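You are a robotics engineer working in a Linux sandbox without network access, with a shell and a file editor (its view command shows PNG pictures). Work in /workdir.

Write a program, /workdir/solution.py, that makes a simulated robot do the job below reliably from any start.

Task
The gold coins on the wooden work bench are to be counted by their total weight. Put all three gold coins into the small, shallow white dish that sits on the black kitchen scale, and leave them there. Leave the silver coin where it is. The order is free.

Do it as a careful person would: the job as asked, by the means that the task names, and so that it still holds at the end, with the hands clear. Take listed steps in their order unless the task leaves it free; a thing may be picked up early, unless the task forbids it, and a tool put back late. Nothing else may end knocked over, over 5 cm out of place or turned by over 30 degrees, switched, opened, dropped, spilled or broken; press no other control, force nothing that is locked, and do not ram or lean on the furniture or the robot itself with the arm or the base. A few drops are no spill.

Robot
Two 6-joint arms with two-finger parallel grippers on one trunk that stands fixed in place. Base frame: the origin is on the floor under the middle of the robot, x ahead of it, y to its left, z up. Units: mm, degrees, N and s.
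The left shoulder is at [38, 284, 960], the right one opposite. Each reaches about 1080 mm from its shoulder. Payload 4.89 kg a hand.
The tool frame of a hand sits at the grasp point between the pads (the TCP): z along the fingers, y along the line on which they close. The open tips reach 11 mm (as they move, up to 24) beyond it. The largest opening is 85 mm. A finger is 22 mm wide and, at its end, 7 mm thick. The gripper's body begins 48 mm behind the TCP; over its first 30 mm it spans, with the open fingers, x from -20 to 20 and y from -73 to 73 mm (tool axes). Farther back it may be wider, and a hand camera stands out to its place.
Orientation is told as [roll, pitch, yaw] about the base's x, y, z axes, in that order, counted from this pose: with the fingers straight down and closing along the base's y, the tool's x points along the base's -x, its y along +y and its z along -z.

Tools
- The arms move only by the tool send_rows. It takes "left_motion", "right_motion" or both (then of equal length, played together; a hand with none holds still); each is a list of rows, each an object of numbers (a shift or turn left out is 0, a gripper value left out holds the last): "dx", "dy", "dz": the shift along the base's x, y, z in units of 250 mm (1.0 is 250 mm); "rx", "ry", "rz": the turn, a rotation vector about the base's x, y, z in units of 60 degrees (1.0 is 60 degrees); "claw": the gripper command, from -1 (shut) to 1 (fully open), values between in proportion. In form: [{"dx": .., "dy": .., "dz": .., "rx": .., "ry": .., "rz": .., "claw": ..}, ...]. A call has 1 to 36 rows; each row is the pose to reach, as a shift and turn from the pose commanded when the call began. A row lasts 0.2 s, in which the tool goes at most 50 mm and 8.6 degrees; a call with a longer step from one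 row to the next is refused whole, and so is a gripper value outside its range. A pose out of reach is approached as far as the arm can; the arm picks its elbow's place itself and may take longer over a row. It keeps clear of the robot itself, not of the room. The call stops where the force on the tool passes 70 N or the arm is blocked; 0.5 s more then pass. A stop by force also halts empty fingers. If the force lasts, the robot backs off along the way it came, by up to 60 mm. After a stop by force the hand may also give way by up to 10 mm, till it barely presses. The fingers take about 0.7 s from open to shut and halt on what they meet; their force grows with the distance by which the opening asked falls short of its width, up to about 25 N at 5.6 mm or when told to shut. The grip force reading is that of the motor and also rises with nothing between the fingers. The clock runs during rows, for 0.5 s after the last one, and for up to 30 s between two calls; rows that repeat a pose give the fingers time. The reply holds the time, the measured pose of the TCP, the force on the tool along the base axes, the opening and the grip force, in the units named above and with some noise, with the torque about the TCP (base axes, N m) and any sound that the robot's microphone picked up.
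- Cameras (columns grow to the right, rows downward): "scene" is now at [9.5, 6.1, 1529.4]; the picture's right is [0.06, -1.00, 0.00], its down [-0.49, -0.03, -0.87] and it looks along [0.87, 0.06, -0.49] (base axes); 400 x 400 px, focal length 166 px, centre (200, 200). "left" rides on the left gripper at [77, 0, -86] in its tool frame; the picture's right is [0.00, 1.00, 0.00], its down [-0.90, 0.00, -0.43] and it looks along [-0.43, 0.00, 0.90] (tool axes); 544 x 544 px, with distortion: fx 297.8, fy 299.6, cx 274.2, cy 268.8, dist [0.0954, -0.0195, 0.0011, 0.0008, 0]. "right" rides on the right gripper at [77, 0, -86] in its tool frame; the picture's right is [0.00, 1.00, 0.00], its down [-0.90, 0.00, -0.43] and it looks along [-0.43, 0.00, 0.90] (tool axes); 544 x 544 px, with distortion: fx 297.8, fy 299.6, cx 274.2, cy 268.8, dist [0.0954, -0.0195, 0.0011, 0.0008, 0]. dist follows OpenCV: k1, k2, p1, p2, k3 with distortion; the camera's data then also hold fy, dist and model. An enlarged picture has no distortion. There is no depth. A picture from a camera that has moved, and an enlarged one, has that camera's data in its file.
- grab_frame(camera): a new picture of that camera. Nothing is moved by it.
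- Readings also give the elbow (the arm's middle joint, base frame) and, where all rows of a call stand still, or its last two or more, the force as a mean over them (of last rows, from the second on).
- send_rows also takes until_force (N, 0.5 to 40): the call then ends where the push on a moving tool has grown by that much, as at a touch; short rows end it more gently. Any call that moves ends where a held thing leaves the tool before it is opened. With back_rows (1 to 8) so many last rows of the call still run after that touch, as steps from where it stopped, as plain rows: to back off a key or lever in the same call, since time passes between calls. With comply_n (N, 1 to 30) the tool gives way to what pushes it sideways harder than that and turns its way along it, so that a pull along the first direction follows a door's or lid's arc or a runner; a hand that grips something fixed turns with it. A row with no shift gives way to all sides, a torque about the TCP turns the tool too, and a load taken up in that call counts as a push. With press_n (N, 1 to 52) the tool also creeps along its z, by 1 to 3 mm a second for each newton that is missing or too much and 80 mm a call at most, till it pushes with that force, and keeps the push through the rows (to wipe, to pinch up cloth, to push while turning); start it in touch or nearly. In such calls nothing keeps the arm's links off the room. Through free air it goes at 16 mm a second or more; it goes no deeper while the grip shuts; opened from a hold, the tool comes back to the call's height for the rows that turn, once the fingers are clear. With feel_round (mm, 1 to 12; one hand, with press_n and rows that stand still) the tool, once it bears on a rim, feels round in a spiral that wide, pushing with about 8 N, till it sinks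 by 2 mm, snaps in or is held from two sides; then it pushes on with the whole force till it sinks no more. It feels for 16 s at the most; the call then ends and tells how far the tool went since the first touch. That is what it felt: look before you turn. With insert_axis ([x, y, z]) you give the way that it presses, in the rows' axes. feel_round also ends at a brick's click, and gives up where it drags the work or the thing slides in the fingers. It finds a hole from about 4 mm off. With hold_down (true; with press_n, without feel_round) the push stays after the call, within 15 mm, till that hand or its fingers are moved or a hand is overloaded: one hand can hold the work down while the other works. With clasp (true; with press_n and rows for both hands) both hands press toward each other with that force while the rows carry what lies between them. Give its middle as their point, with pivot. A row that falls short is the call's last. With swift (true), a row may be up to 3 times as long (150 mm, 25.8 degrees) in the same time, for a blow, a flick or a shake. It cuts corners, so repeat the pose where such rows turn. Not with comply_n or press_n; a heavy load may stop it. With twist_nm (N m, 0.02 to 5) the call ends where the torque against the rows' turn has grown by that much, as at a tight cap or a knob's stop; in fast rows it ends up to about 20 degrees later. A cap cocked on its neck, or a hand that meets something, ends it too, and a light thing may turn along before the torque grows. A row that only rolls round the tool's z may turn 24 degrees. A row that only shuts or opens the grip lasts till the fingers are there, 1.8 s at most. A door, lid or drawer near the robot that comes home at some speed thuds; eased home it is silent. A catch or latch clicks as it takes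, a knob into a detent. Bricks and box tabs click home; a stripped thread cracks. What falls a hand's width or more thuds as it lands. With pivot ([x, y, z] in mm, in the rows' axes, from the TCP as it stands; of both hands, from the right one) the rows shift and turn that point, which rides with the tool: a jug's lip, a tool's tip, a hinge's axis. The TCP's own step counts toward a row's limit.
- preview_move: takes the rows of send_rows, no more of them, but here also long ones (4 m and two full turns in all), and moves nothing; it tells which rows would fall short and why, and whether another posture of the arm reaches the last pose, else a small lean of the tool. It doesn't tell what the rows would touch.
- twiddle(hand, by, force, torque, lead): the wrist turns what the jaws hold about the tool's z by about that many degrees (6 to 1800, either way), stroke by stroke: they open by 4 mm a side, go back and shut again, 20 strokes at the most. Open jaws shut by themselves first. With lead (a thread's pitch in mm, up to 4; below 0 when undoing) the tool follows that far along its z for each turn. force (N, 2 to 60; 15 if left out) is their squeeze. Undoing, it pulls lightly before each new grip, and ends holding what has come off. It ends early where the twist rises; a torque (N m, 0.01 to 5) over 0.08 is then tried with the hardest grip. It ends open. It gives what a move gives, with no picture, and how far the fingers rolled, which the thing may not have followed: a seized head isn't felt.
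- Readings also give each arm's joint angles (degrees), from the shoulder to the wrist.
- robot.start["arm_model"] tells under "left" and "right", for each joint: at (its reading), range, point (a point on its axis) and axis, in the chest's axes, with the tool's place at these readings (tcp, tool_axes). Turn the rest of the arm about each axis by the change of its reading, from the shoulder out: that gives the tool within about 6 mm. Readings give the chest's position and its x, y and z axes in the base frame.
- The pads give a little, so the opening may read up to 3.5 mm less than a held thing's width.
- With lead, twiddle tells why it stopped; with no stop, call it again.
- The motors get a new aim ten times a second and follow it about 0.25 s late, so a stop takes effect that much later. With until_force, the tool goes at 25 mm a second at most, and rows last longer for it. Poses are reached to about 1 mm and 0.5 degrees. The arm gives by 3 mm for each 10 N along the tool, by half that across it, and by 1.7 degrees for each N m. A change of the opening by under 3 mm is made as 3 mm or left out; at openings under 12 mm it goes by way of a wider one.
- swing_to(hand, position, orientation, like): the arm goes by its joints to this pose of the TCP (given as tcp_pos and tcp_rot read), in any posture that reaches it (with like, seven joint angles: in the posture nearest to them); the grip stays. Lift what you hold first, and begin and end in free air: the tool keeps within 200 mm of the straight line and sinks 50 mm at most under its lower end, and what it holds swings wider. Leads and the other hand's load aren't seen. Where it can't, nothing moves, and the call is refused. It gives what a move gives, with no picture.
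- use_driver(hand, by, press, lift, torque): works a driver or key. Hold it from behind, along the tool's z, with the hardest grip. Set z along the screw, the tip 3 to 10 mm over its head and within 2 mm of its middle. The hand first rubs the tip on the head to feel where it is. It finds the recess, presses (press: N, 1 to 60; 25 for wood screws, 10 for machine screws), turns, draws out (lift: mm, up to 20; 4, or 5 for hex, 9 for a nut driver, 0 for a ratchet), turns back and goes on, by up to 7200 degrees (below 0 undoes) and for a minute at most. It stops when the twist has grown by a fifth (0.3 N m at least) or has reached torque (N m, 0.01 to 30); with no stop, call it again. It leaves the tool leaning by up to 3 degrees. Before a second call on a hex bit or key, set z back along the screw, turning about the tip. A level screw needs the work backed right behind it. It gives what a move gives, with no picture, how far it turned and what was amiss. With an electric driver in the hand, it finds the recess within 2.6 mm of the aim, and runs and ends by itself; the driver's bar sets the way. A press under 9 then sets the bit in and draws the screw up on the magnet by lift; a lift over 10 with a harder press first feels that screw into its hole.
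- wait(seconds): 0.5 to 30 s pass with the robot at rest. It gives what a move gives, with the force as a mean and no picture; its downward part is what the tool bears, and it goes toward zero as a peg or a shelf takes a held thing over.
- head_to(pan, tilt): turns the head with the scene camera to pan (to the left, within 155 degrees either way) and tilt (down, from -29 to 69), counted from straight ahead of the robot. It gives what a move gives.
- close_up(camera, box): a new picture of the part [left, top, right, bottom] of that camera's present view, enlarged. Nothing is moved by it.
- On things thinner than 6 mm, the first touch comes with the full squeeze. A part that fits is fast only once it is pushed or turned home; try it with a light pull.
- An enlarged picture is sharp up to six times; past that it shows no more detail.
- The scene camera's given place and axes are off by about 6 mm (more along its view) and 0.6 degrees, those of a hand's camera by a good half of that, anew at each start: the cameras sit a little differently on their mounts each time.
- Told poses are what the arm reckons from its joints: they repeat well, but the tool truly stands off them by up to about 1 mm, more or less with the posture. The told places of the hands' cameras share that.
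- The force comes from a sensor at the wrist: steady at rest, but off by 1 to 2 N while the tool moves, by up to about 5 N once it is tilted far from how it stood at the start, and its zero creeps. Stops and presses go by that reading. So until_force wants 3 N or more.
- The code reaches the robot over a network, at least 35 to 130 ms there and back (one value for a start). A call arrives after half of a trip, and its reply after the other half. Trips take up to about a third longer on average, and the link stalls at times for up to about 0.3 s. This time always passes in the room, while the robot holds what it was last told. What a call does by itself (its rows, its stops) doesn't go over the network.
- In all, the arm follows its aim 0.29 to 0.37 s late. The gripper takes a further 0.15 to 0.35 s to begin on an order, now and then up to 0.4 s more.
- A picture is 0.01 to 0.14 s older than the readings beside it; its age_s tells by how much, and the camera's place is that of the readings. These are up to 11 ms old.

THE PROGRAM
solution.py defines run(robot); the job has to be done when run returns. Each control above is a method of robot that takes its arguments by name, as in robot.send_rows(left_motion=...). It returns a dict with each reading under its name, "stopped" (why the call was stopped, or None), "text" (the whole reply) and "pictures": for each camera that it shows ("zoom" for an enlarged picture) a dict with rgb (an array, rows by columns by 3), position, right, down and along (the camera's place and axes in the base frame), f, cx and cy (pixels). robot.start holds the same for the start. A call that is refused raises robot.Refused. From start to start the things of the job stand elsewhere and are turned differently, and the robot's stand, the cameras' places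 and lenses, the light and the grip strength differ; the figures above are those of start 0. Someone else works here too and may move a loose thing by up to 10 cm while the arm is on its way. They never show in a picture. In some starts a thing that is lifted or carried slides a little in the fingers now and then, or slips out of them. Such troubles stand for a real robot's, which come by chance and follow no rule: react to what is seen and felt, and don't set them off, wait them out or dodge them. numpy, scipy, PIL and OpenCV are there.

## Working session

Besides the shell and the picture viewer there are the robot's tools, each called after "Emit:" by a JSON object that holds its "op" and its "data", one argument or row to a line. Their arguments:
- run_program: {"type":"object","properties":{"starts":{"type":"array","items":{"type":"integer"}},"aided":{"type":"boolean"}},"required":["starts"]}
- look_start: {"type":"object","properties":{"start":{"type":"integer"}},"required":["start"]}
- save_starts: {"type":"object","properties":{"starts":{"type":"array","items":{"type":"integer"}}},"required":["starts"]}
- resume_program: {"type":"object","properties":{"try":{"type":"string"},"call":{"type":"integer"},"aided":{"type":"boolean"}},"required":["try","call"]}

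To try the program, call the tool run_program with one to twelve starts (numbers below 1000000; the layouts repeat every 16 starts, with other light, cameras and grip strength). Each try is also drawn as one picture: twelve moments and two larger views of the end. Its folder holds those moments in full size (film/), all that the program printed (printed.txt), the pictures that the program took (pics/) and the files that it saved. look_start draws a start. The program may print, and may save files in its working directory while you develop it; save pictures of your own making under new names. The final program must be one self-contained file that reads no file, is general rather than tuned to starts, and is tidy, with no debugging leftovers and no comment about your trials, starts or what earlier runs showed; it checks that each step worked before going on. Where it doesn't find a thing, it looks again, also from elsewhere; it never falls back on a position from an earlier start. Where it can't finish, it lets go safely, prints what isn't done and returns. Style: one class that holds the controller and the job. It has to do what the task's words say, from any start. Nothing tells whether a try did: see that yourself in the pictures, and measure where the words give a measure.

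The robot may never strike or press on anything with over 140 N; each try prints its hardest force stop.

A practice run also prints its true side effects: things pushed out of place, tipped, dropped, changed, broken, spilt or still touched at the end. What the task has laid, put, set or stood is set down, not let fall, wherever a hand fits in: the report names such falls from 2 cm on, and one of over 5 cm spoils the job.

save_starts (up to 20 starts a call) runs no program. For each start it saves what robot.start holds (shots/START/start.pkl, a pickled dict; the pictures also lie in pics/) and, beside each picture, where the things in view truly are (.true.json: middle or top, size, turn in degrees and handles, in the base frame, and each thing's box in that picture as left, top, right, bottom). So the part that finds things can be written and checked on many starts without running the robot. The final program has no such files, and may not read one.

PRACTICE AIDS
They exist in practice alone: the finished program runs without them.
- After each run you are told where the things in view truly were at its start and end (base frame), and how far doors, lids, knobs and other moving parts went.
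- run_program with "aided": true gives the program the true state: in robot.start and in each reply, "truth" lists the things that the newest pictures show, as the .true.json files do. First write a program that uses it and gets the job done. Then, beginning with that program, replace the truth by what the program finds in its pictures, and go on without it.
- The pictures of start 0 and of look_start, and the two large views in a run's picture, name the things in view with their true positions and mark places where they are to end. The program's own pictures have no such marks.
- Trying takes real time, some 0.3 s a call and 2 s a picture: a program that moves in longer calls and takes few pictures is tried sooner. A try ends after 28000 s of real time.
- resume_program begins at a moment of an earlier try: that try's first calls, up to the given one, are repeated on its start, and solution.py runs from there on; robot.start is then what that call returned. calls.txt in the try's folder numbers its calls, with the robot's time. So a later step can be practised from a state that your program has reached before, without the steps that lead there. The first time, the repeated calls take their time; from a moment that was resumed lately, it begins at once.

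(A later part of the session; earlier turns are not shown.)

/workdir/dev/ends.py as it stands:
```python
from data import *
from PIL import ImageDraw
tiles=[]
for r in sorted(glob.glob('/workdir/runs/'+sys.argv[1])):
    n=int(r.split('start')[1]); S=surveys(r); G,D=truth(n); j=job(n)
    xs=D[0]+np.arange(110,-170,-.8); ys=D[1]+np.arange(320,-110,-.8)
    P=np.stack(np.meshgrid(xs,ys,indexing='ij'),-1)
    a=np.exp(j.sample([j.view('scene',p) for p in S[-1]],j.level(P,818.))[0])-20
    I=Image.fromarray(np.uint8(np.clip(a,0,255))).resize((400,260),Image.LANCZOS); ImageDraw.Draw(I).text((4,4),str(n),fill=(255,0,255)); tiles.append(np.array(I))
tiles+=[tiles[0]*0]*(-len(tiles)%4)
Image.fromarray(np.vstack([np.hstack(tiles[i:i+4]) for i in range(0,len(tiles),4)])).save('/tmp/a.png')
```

Emit:
{"op": "run_program", "data": {
  "starts": [220,221,222,223,224,225,226,227,228,229,230,231],
  "aided": false
}}

```text
start 220: the program ran to its end; ended at 141 s after 87 calls; force stops 0; side effects: none; picture: runs/027_start220/film.png
truly, at the start (base frame, mm): coin middle [686.0, 58.0, 801.0], turned 70.0 degrees; cake dish top [870.0, 203.0, 822.0], turned -90.0 degrees; coin middle [798.0, 329.0, 801.0], turned 22.0 degrees; coin middle [847.0, -50.0, 801.0], turned -119.0 degrees; kitchen scale tare button middle [764.0, 148.0, 819.0], slid to -0.0 (shut 0.0, open 2.0)
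truly, at the end (base frame, mm): coin middle [869.0, 201.0, 825.0], turned 69.0 degrees; cake dish top [870.0, 203.0, 822.0], turned -90.0 degrees; coin middle [869.0, 203.0, 823.0], turned 3.0 degrees; coin middle [869.0, 202.0, 827.0], turned -81.0 degrees
truly, parts that move: kitchen scale tare button slides from 0 (shut) to 2 (open) mm: -0 at the start, -0 to -0 on the way, -0 at the end; tea spoon drawer slides from 0 (shut) to 328 (open) mm: 0 at the start, 0 to 0 on the way, 0 at the end; cake press lever turns from 0 (shut) to 44 (open) degrees: -0 at the start, -0 to -0 on the way, -0 at the end; pastry tool drawer slides from 0 (shut) to 328 (open) mm: 0 at the start, 0 to 0 on the way, 0 at the end; noodle press crank turns from 0 (shut) to 360 (open) degrees: 0 at the start, 0 to 0 on the way, 0 at the end; cup sealer power switch turns from -10 (shut) to 10 (open) degrees: -10 at the start, -10 to -10 on the way, -10 at the end; cup sealer lever turns from 0 (shut) to 44 (open) degrees: -0 at the start, -0 to -0 on the way, -0 at the end; clip drawer slides from 0 (shut) to 328 (open) mm: 0 at the start, 0 to 0 on the way, 0 at the end
[53 s] Set a gold coin down in the dish.
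[96 s] Set a gold coin down in the dish.
[136 s] Set a gold coin down in the dish.
[141 s] Done: all three gold coins are in the dish.

start 221: the program ran to its end; ended at 128 s after 80 calls; force stops 0; side effects: none; picture: runs/027_start221/film.png
truly, at the start (base frame, mm): coin middle [822.0, -180.0, 801.0], turned 111.0 degrees; cake dish top [870.0, 76.0, 822.0], turned -90.0 degrees; coin middle [703.0, 203.0, 801.0], turned -149.0 degrees; coin middle [838.0, -268.0, 801.0], turned 141.0 degrees; kitchen scale tare button middle [764.0, 21.0, 819.0], slid to -0.0 (shut 0.0, open 2.0); coin middle [790.0, 346.0, 801.0], turned -90.0 degrees; kitchen scale middle [850.0, 76.0, 809.0], turned -90.0 degrees; sauce dish middle [870.0, 76.0, 830.0], turned -90.0 degrees
truly, at the end (base frame, mm): coin middle [868.0, 77.0, 825.0], turned 131.0 degrees; cake dish top [870.0, 76.0, 822.0], turned -90.0 degrees; coin middle [869.0, 74.0, 823.0], turned -147.0 degrees
truly, parts that move: kitchen scale tare button slides from 0 (shut) to 2 (open) mm: -0 at the start, -0 to -0 on the way, -0 at the end; tea spoon drawer slides from 0 (shut) to 328 (open) mm: 0 at the start, 0 to 0 on the way, 0 at the end; cup sealer power switch turns from -10 (shut) to 10 (open) degrees: -10 at the start, -10 to -10 on the way, -10 at the end; cake press lever turns from 0 (shut) to 44 (open) degrees: -0 at the start, -0 to -0 on the way, -0 at the end; pastry tool drawer slides from 0 (shut) to 328 (open) mm: 0 at the start, 0 to 0 on the way, 0 at the end; clip drawer slides from 0 (shut) to 328 (open) mm: 0 at the start, 0 to 0 on the way, 0 at the end; cup sealer lever turns from 0 (shut) to 44 (open) degrees: -0 at the start, -0 to -0 on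 the way, -0 at the end; sesame mill drawer slides from 0 (shut) to 74 (open) mm: 0 at the start, 0 to 0 on the way, 0 at the end
[52 s] Set a gold coin down in the dish.
[89 s] Set a gold coin down in the dish.
[122 s] Set a gold coin down in the dish.
[127 s] Done: all three gold coins are in the dish.

start 222: the program ran to its end; ended at 120 s after 77 calls; force stops 0; side effects: none; picture: runs/027_start222/film.png
truly, at the start (base frame, mm): coin middle [815.0, 0.0, 801.0], turned -154.0 degrees; cake dish top [870.0, 131.0, 822.0], turned -90.0 degrees; coin middle [811.0, 332.0, 801.0], turned -127.0 degrees; coin middle [878.0, -160.0, 801.0], turned -113.0 degrees; coin middle [790.0, 401.0, 801.0], turned -90.0 degrees; kitchen scale tare button middle [764.0, 76.0, 819.0], slid to -0.0 (shut 0.0, open 2.0); kitchen scale middle [850.0, 131.0, 809.0], turned -90.0 degrees; sauce dish middle [870.0, 131.0, 830.0], turned -90.0 degrees; stiff noodle dough bar middle [950.0, 360.0, 821.0], turned -86.0 degrees
truly, at the end (base frame, mm): coin middle [868.0, 130.0, 823.0], turned -154.0 degrees; cake dish top [870.0, 131.0, 822.0], turned -90.0 degrees; coin middle [870.0, 133.0, 825.0], turned -125.0 degrees
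truly, parts that move: kitchen scale tare button slides from 0 (shut) to 2 (open) mm: -0 at the start, -0 to -0 on the way, -0 at the end; tea spoon drawer slides from 0 (shut) to 328 (open) mm: 0 at the start, 0 to 0 on the way, 0 at the end; cake press lever turns from 0 (shut) to 44 (open) degrees: -0 at the start, -0 to -0 on the way, -0 at the end; pastry tool drawer slides from 0 (shut) to 328 (open) mm: 0 at the start, 0 to 0 on the way, 0 at the end; cup sealer power switch turns from -10 (shut) to 10 (open) degrees: -10 at the start, -10 to -10 on the way, -10 at the end; sesame mill drawer slides from 0 (shut) to 74 (open) mm: 0 at the start, 0 to 0 on the way, 0 at the end; noodle press crank turns from 0 (shut) to 360 (open) degrees: 0 at the start, 0 to 0 on the way, 0 at the end; cup sealer lever turns from 0 (shut) to 44 (open) degrees: -0 at the start, -0 to -0 on the way, -0 at the end
[54 s] Set a gold coin down in the dish.
[83 s] Set a gold coin down in the dish.
[115 s] Set a gold coin down in the dish.
[120 s] Done: all three gold coins are in the dish.

start 223: the program ran to its end; ended at 127 s after 82 calls; force stops 0; side effects: none; picture: runs/027_start223/film.png
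truly, at the start (base frame, mm): coin middle [753.0, -80.0, 801.0], turned 15.0 degrees; cake dish top [870.0, 41.0, 822.0], turned -90.0 degrees; coin middle [779.0, 188.0, 801.0], turned -175.0 degrees; coin middle [869.0, -114.0, 801.0], turned -174.0 degrees; coin middle [790.0, 311.0, 801.0], turned -90.0 degrees
truly, at the end (base frame, mm): cake dish top [870.0, 41.0, 822.0], turned -90.0 degrees; coin middle [870.0, 43.0, 827.0], turned -175.0 degrees; coin middle [869.0, 40.0, 823.0], turned -175.0 degrees
truly, parts that move: kitchen scale tare button slides from 0 (shut) to 2 (open) mm: -0 at the start, -0 to -0 on the way, -0 at the end; tea spoon drawer slides from 0 (shut) to 328 (open) mm: 0 at the start, 0 to 0 on the way, 0 at the end; cup sealer power switch turns from -10 (shut) to 10 (open) degrees: -10 at the start, -10 to -10 on the way, -10 at the end; cake press lever turns from 0 (shut) to 44 (open) degrees: -0 at the start, -0 to -0 on the way, -0 at the end; cup sealer lever turns from 0 (shut) to 44 (open) degrees: -0 at the start, -0 to -0 on the way, -0 at the end; clip drawer slides from 0 (shut) to 328 (open) mm: 0 at the start, 0 to 0 on the way, 0 at the end; sesame mill drawer slides from 0 (shut) to 74 (open) mm: 0 at the start, 0 to 0 on the way, 0 at the end; sesame mill crank turns from 0 (shut) to 360 (open) degrees: -0 at the start, -0 to -0 on the way, -0 at the end
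[57 s] Set a gold coin down in the dish.
[88 s] Set a gold coin down in the dish.
[123 s] Set a gold coin down in the dish.
[127 s] Done: all three gold coins are in the dish.

start 224: the program ran to its end; ended at 138 s after 84 calls; force stops 0; side effects: none; picture: runs/027_start224/film.png
truly, at the start (base frame, mm): coin middle [750.0, -134.0, 801.0], turned -146.0 degrees; cake dish top [808.0, 0.0, 822.0], turned -90.0 degrees; coin middle [813.0, 149.0, 801.0], turned 116.0 degrees; coin middle [885.0, -233.0, 801.0], turned 12.0 degrees; coin middle [728.0, 270.0, 801.0], turned -90.0 degrees; kitchen scale tare button middle [702.0, -55.0, 819.0], slid to -0.0 (shut 0.0, open 2.0)
truly, at the end (base frame, mm): coin middle [809.0, -3.0, 823.0], turned -145.0 degrees; cake dish top [808.0, 0.0, 822.0], turned -90.0 degrees; coin middle [805.0, 1.0, 825.0], turned 114.0 degrees; coin middle [807.0, 1.0, 827.0], turned 12.0 degrees; coin middle [728.0, 270.0, 801.0], turned -90.0 degrees
truly, parts that move: kitchen scale tare button slides from 0 (shut) to 2 (open) mm: -0 at the start, -0 to -0 on the way, -0 at the end; tea spoon drawer slides from 0 (shut) to 328 (open) mm: 0 at the start, 0 to 0 on the way, 0 at the end; cup sealer power switch turns from -10 (shut) to 10 (open) degrees: -10 at the start, -10 to -10 on the way, -10 at the end; cake press lever turns from 0 (shut) to 44 (open) degrees: -0 at the start, -0 to -0 on the way, -0 at the end; clip drawer slides from 0 (shut) to 328 (open) mm: 0 at the start, 0 to 0 on the way, 0 at the end; pastry tool drawer slides from 0 (shut) to 328 (open) mm: 0 at the start, 0 to 0 on the way, 0 at the end; cup sealer lever turns from 0 (shut) to 44 (open) degrees: -0 at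 the start, -0 to -0 on the way, -0 at the end; sesame mill drawer slides from 0 (shut) to 74 (open) mm: 0 at the start, 0 to 0 on the way, 0 at the end
[55 s] Set a gold coin down in the dish.
[90 s] Set a gold coin down in the dish.
[134 s] Set a gold coin down in the dish.
[138 s] Done: all three gold coins are in the dish.

start 225: the program ran to its end; ended at 126 s after 80 calls; force stops 0; side effects: none; picture: runs/027_start225/film.png
truly, at the start (base frame, mm): coin middle [819.0, -270.0, 801.0], turned 46.0 degrees; cake dish top [920.0, -71.0, 822.0], turned -90.0 degrees; coin middle [805.0, 67.0, 801.0], turned -95.0 degrees; coin middle [912.0, -351.0, 801.0], turned -70.0 degrees; coin middle [840.0, 199.0, 801.0], turned -90.0 degrees
truly, at the end (base frame, mm): coin middle [918.0, -71.0, 825.0], turned 56.0 degrees; cake dish top [920.0, -71.0, 822.0], turned -90.0 degrees; coin middle [917.0, -72.0, 823.0], turned -100.0 degrees; coin middle [917.0, -69.0, 827.0], turned -50.0 degrees
truly, parts that move: kitchen scale tare button slides from 0 (shut) to 2 (open) mm: -0 at the start, -0 to -0 on the way, -0 at the end; tea spoon drawer slides from 0 (shut) to 328 (open) mm: 0 at the start, 0 to 0 on the way, 0 at the end; cup sealer power switch turns from -10 (shut) to 10 (open) degrees: -10 at the start, -10 to -10 on the way, -10 at the end; cup sealer lever turns from 0 (shut) to 44 (open) degrees: -0 at the start, -0 to -0 on the way, -0 at the end; clip drawer slides from 0 (shut) to 328 (open) mm: 0 at the start, 0 to 0 on the way, 0 at the end; cake press lever turns from 0 (shut) to 44 (open) degrees: -0 at the start, -0 to -0 on the way, -0 at the end; pastry tool drawer slides from 0 (shut) to 328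 (open) mm: 0 at the start, 0 to 0 on the way, 0 at the end; sesame mill drawer slides from 0 (shut) to 74 (open) mm: 0 at the start, 0 to 0 on the way, 0 at the end
[58 s] Set a gold coin down in the dish.
[89 s] Set a gold coin down in the dish.
[121 s] Set a gold coin down in the dish.
[125 s] Done: all three gold coins are in the dish.

start 226: the program ran to its end; ended at 128 s after 83 calls; force stops 0; side effects: none; picture: runs/027_start226/film.png
truly, at the start (base frame, mm): coin middle [745.0, -63.0, 801.0], turned 89.0 degrees; cake dish top [870.0, 149.0, 822.0], turned -90.0 degrees; coin middle [739.0, 386.0, 801.0], turned -34.0 degrees; coin middle [869.0, -95.0, 801.0], turned 131.0 degrees; kitchen scale tare button middle [764.0, 94.0, 819.0], slid to -0.0 (shut 0.0, open 2.0); coin middle [790.0, 419.0, 801.0], turned -90.0 degrees; kitchen scale middle [850.0, 149.0, 809.0], turned -90.0 degrees; sauce dish middle [870.0, 149.0, 830.0], turned -90.0 degrees
truly, at the end (base frame, mm): coin middle [868.0, 148.0, 825.0], turned 126.0 degrees; cake dish top [870.0, 149.0, 822.0], turned -90.0 degrees; coin middle [869.0, 147.0, 827.0], turned -34.0 degrees
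truly, parts that move: kitchen scale tare button slides from 0 (shut) to 2 (open) mm: -0 at the start, -0 to -0 on the way, -0 at the end; tea spoon drawer slides from 0 (shut) to 328 (open) mm: 0 at the start, 0 to 0 on the way, 0 at the end; cake press lever turns from 0 (shut) to 44 (open) degrees: -0 at the start, -0 to -0 on the way, -0 at the end; pastry tool drawer slides from 0 (shut) to 328 (open) mm: 0 at the start, 0 to 0 on the way, 0 at the end; cup sealer power switch turns from -10 (shut) to 10 (open) degrees: -10 at the start, -10 to -10 on the way, -10 at the end; cup sealer lever turns from 0 (shut) to 44 (open) degrees: -0 at the start, -0 to -0 on the way, -0 at the end; sesame mill drawer slides from 0 (shut) to 74 (open) mm: 0 at the start, 0 to 0 on the way, 0 at the end; clip drawer slides from 0 (shut) to 328 (open) mm: 0 at the start, 0 to 0 on the way, 0 at the end
[55 s] Set a gold coin down in the dish.
[87 s] Set a gold coin down in the dish.
[123 s] Set a gold coin down in the dish.
[127 s] Done: all three gold coins are in the dish.

start 227: the program ran to its end; ended at 122 s after 80 calls; force stops 0; side effects: none; picture: runs/027_start227/film.png
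truly, at the start (base frame, mm): coin middle [735.0, -321.0, 801.0], turned 19.0 degrees; cake dish top [870.0, -139.0, 822.0], turned -90.0 degrees; coin middle [797.0, 56.0, 801.0], turned -157.0 degrees; coin middle [890.0, -402.0, 801.0], turned -98.0 degrees; kitchen scale tare button middle [764.0, -194.0, 819.0], slid to -0.0 (shut 0.0, open 2.0); coin middle [790.0, 131.0, 801.0], turned -90.0 degrees; kitchen scale middle [850.0, -139.0, 809.0], turned -90.0 degrees; sauce dish middle [870.0, -139.0, 830.0], turned -90.0 degrees; takeaway cup middle [980.0, -340.0, 848.0], turned -90.0 degrees; takeaway cup middle [980.0, -440.0, 848.0], turned -90.0 degrees
truly, at the end (base frame, mm): coin middle [868.0, -137.0, 825.0], turned 19.0 degrees; cake dish top [870.0, -139.0, 822.0], turned -90.0 degrees; coin middle [869.0, -139.0, 823.0], turned 168.0 degrees; coin middle [869.0, -138.0, 827.0], turned -97.0 degrees
truly, parts that move: kitchen scale tare button slides from 0 (shut) to 2 (open) mm: -0 at the start, -0 to -0 on the way, -0 at the end; cup sealer power switch turns from -10 (shut) to 10 (open) degrees: -10 at the start, -10 to -10 on the way, -10 at the end; tea spoon drawer slides from 0 (shut) to 328 (open) mm: 0 at the start, 0 to 0 on the way, 0 at the end; cup sealer lever turns from 0 (shut) to 44 (open) degrees: -0 at the start, -0 to -0 on the way, -0 at the end; clip drawer slides from 0 (shut) to 328 (open) mm: 0 at the start, 0 to 0 on the way, 0 at the end; cake press lever turns from 0 (shut) to 44 (open) degrees: -0 at the start, -0 to -0 on the way, -0 at the end; pastry tool drawer slides from 0 (shut) to 328 (open) mm: 0 at the start, 0 to 0 on the way, 0 at the end
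[50 s] Set a gold coin down in the dish.
[85 s] Set a gold coin down in the dish.
[118 s] Set a gold coin down in the dish.
[121 s] Done: all three gold coins are in the dish.

start 228: the program ran to its end; ended at 122 s after 77 calls; force stops 0; side effects: none; picture: runs/027_start228/film.png
truly, at the start (base frame, mm): coin middle [613.0, -113.0, 801.0], turned 10.0 degrees; cake dish top [752.0, 50.0, 822.0], turned -90.0 degrees; coin middle [736.0, 271.0, 801.0], turned -165.0 degrees; coin middle [786.0, -209.0, 801.0], turned 67.0 degrees; coin middle [672.0, 320.0, 801.0], turned -90.0 degrees; kitchen scale tare button middle [646.0, -5.0, 819.0], slid to -0.0 (shut 0.0, open 2.0); kitchen scale middle [732.0, 50.0, 809.0], turned -90.0 degrees; sauce dish middle [752.0, 50.0, 830.0], turned -90.0 degrees
truly, at the end (base frame, mm): coin middle [750.0, 50.0, 823.0], turned 8.0 degrees; cake dish top [752.0, 50.0, 822.0], turned -90.0 degrees; coin middle [751.0, 49.0, 825.0], turned -167.0 degrees; coin middle [749.0, 51.0, 827.0], turned 68.0 degrees; coin middle [672.0, 320.0, 801.0], turned -90.0 degrees
truly, parts that move: kitchen scale tare button slides from 0 (shut) to 2 (open) mm: -0 at the start, -0 to -0 on the way, -0 at the end; tea spoon drawer slides from 0 (shut) to 328 (open) mm: 0 at the start, 0 to 0 on the way, 0 at the end; cup sealer power switch turns from -10 (shut) to 10 (open) degrees: -10 at the start, -10 to -10 on the way, -10 at the end; cake press lever turns from 0 (shut) to 44 (open) degrees: -0 at the start, -0 to -0 on the way, -0 at the end; clip drawer slides from 0 (shut) to 328 (open) mm: 0 at the start, 0 to 0 on the way, 0 at the end; pastry tool drawer slides from 0 (shut) to 328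 (open) mm: 0 at the start, 0 to 0 on the way, 0 at the end; noodle press crank turns from 0 (shut) to 360 (open) degrees: 0 at the start, 0 to 0 on the way, 0 at the end; cup sealer lever turns from 0 (shut) to 44 (open) degrees: -0 at the start, -0 to -0 on the way, -0 at the end
[48 s] Set a gold coin down in the dish.
[86 s] Set a gold coin down in the dish.
[117 s] Set a gold coin down in the dish.
[121 s] Done: all three gold coins are in the dish.

start 229: the program ran to its end; ended at 118 s after 77 calls; force stops 0; side effects: none; picture: runs/027_start229/film.png
truly, at the start (base frame, mm): coin middle [731.0, -49.0, 801.0], turned 149.0 degrees; cake dish top [920.0, 7.0, 822.0], turned -90.0 degrees; coin middle [754.0, 133.0, 801.0], turned -126.0 degrees; coin middle [860.0, -223.0, 801.0], turned -100.0 degrees; kitchen scale tare button middle [814.0, -48.0, 819.0], slid to -0.0 (shut 0.0, open 2.0)
truly, at the end (base frame, mm): coin middle [918.0, 7.0, 823.0], turned 164.0 degrees; cake dish top [920.0, 7.0, 822.0], turned -90.0 degrees; coin middle [918.0, 7.0, 825.0], turned -146.0 degrees; coin middle [917.0, 6.0, 827.0], turned -75.0 degrees
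truly, parts that move: kitchen scale tare button slides from 0 (shut) to 2 (open) mm: -0 at the start, -0 to -0 on the way, -0 at the end; tea spoon drawer slides from 0 (shut) to 328 (open) mm: 0 at the start, 0 to 0 on the way, 0 at the end; cup sealer power switch turns from -10 (shut) to 10 (open) degrees: -10 at the start, -10 to -10 on the way, -10 at the end; cake press lever turns from 0 (shut) to 44 (open) degrees: -0 at the start, -0 to -0 on the way, -0 at the end; sesame mill drawer slides from 0 (shut) to 74 (open) mm: 0 at the start, 0 to 0 on the way, 0 at the end; pastry tool drawer slides from 0 (shut) to 328 (open) mm: 0 at the start, 0 to 0 on the way, 0 at the end; cup sealer lever turns from 0 (shut) to 44 (open) degrees: -0 at the start, -0 to -0 on the way, -0 at the end; clip drawer slides from 0 (shut) to 328 (open) mm: 0 at the start, 0 to 0 on the way, 0 at the end
[47 s] Set a gold coin down in the dish.
[83 s] Set a gold coin down in the dish.
[113 s] Set a gold coin down in the dish.
[117 s] Done: all three gold coins are in the dish.

start 230: the program ran to its end; ended at 125 s after 83 calls; force stops 0; side effects: none; picture: runs/027_start230/film.png
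truly, at the start (base frame, mm): coin middle [738.0, -205.0, 801.0], turned 35.0 degrees; cake dish top [870.0, -27.0, 822.0], turned -90.0 degrees; coin middle [682.0, 182.0, 801.0], turned 172.0 degrees; coin middle [875.0, -288.0, 801.0], turned -108.0 degrees; coin middle [790.0, 243.0, 801.0], turned -90.0 degrees
truly, at the end (base frame, mm): coin middle [868.0, -26.0, 823.0], turned 36.0 degrees; cake dish top [870.0, -27.0, 822.0], turned -90.0 degrees; coin middle [869.0, -29.0, 827.0], turned 163.0 degrees; coin middle [868.0, -26.0, 825.0], turned -98.0 degrees
truly, parts that move: tea spoon drawer slides from 0 (shut) to 328 (open) mm: 0 at the start, 0 to 0 on the way, 0 at the end; cup sealer power switch turns from -10 (shut) to 10 (open) degrees: -10 at the start, -10 to -10 on the way, -10 at the end; cake press lever turns from 0 (shut) to 44 (open) degrees: -0 at the start, -0 to -0 on the way, -0 at the end; cup sealer lever turns from 0 (shut) to 44 (open) degrees: -0 at the start, -0 to -0 on the way, -0 at the end; kitchen scale tare button slides from 0 (shut) to 2 (open) mm: -0 at the start, -0 to -0 on the way, -0 at the end; clip drawer slides from 0 (shut) to 328 (open) mm: 0 at the start, 0 to 0 on the way, 0 at the end; sesame mill drawer slides from 0 (shut) to 74 (open) mm: 0 at the start, 0 to 0 on the way, 0 at the end; pastry tool drawer slides from 0 (shut) to 328 (open) mm: 0 at the start, 0 to 0 on the way, 0 at the end
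[51 s] Set a gold coin down in the dish.
[82 s] Set a gold coin down in the dish.
[121 s] Set a gold coin down in the dish.
[125 s] Done: all three gold coins are in the dish.

start 231: the program ran to its end; ended at 151 s after 98 calls; force stops 0; side effects: none; picture: runs/027_start231/film.png
truly, at the start (base frame, mm): coin middle [743.0, -332.0, 801.0], turned 74.0 degrees; cake dish top [920.0, -99.0, 822.0], turned -90.0 degrees; coin middle [739.0, 131.0, 801.0], turned 50.0 degrees; coin middle [868.0, -373.0, 801.0], turned -78.0 degrees; kitchen scale tare button middle [814.0, -154.0, 819.0], slid to -0.0 (shut 0.0, open 2.0); coin middle [840.0, 171.0, 801.0], turned -90.0 degrees
truly, at the end (base frame, mm): coin middle [919.0, -102.0, 827.0], turned 96.0 degrees; cake dish top [920.0, -99.0, 822.0], turned -90.0 degrees; coin middle [918.0, -99.0, 825.0], turned 15.0 degrees; coin middle [919.0, -97.0, 823.0], turned -63.0 degrees
truly, parts that move: kitchen scale tare button slides from 0 (shut) to 2 (open) mm: -0 at the start, -0 to -0 on the way, -0 at the end; tea spoon drawer slides from 0 (shut) to 328 (open) mm: 0 at the start, 0 to 0 on the way, 0 at the end; cup sealer power switch turns from -10 (shut) to 10 (open) degrees: -10 at the start, -10 to -10 on the way, -10 at the end; cup sealer lever turns from 0 (shut) to 44 (open) degrees: -0 at the start, -0 to -0 on the way, -0 at the end; cake press lever turns from 0 (shut) to 44 (open) degrees: -0 at the start, -0 to -0 on the way, -0 at the end; sesame mill drawer slides from 0 (shut) to 74 (open) mm: 0 at the start, 0 to 0 on the way, 0 at the end; clip drawer slides from 0 (shut) to 328 (open) mm: 0 at the start, 0 to 0 on the way, 0 at the end; pastry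 tool drawer slides from 0 (shut) to 328 (open) mm: 0 at the start, 0 to 0 on the way, 0 at the end
[46 s] Set a gold coin down in the dish.
[85 s] Set a gold coin down in the dish.
[109 s] Setback: the coin slipped out of the fingers
[147 s] Set a gold coin down in the dish.
[151 s] Done: all three gold coins are in the dish.
```

```bash
cd /workdir/dev && python ends.py '027_*'
```

```text
(no output)
```

View /tmp/a.png

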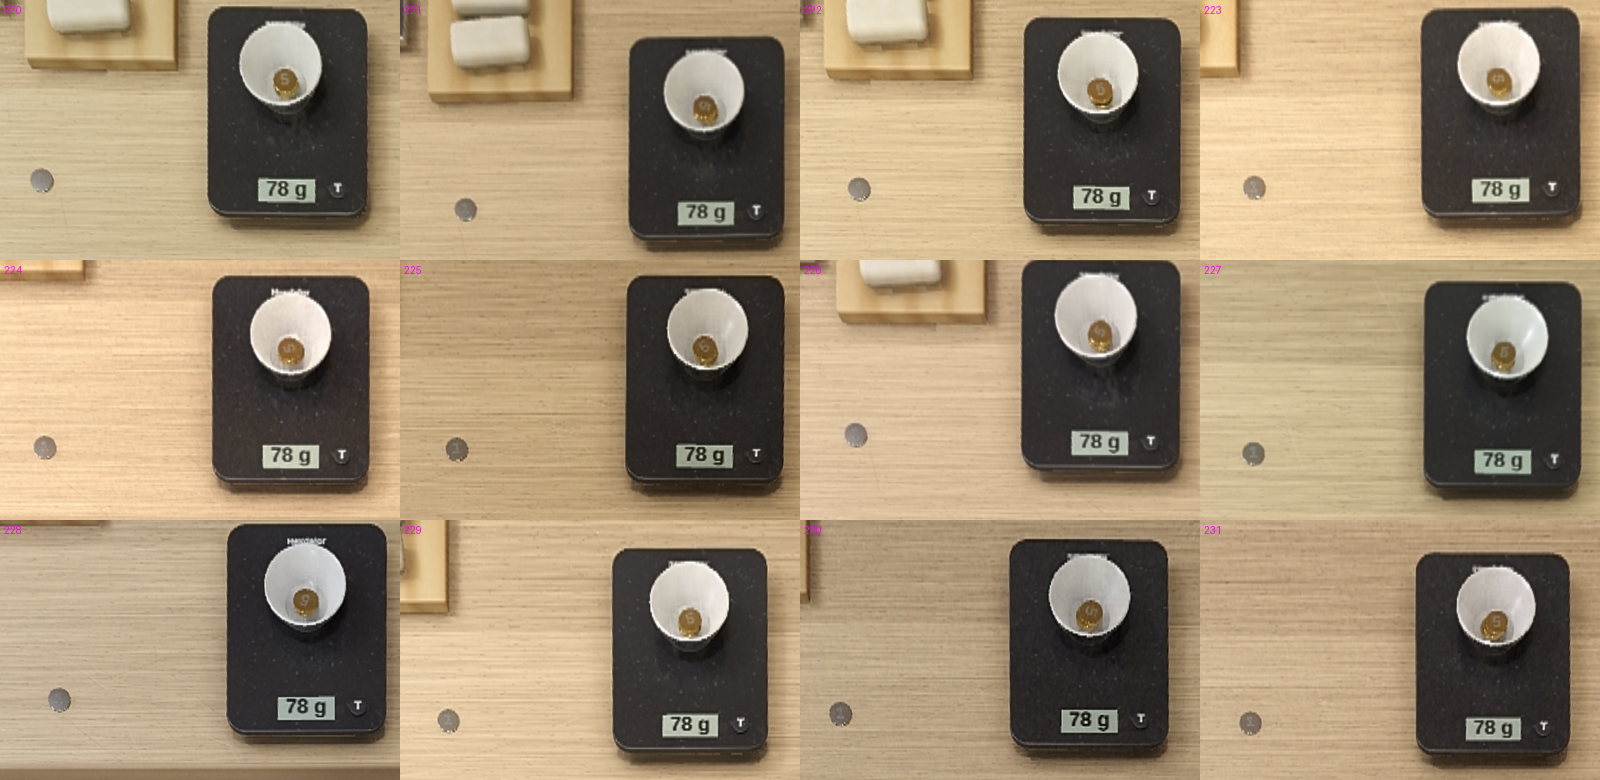

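View /workdir/runs/027_start231/film.png

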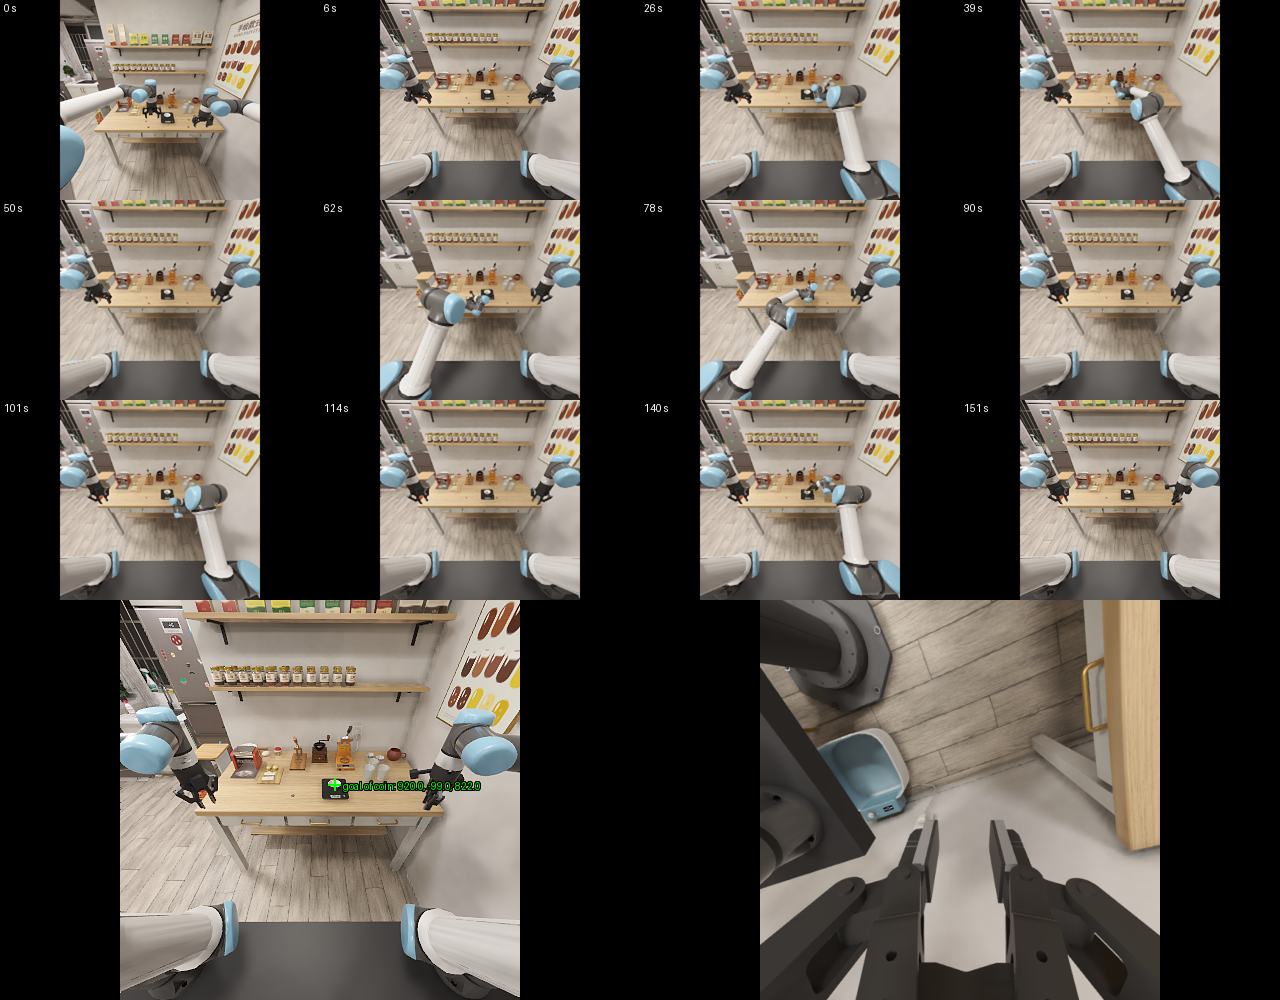

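```bash
cd /workdir/runs/027_start231 && ls; sed -n 55,98p calls.txt | cut -c1-170; ls pics | tail -32 | tr '\n' ' '
```

```text
calls.txt
film
film.png
pics
printed.txt
solution.py
55 83.4 s send_rows
56 84.8 s send_rows
57 89.7 s send_rows
58 89.7 s close_up
59 89.8 s close_up
60 89.8 s close_up
61 93.7 s send_rows
62 93.7 s close_up
63 93.8 s close_up
64 95.3 s send_rows
65 98.2 s send_rows
66 100.6 s send_rows
67 100.6 s close_up
68 100.7 s close_up
69 102.9 s send_rows
70 104.1 s send_rows
71 107.1 s send_rows
72 109.3 s send_rows
73 113.5 s send_rows
74 113.5 s close_up
75 113.6 s close_up
76 113.7 s close_up
77 119.3 s send_rows
78 124.4 s send_rows
79 125.8 s send_rows
80 125.8 s close_up
81 125.9 s close_up
82 127.3 s send_rows
83 130.1 s send_rows
84 132.7 s send_rows
85 132.7 s close_up
86 132.8 s close_up
87 135.2 s send_rows
88 136.4 s send_rows
89 139.7 s send_rows
90 139.8 s close_up
91 141.8 s send_rows
92 143.5 s send_rows
93 145.7 s send_rows
94 147.1 s send_rows
95 151.3 s send_rows
96 151.4 s close_up
97 151.4 s close_up
98 151.5 s close_up
075_zoom.json 075_zoom.png 077_zoom.json 077_zoom.png 078_zoom.json 078_zoom.png 084_zoom.json 084_zoom.png 085_zoom.json 085_zoom.png 093_zoom.json 093_zoom.png 094_zoom.json 094_zoom.png 095_zoom.json 095_zoom.png 100_zoom.json 100_zoom.png 101_zoom.json 101_zoom.png 106_zoom.json 106_zoom.png 107_zoom.json 107_zoom.png 112_zoom.json 112_zoom.png 119_zoom.json 119_zoom.png 120_zoom.json 120_zoom.png 121_zoom.json 121_zoom.png 
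```

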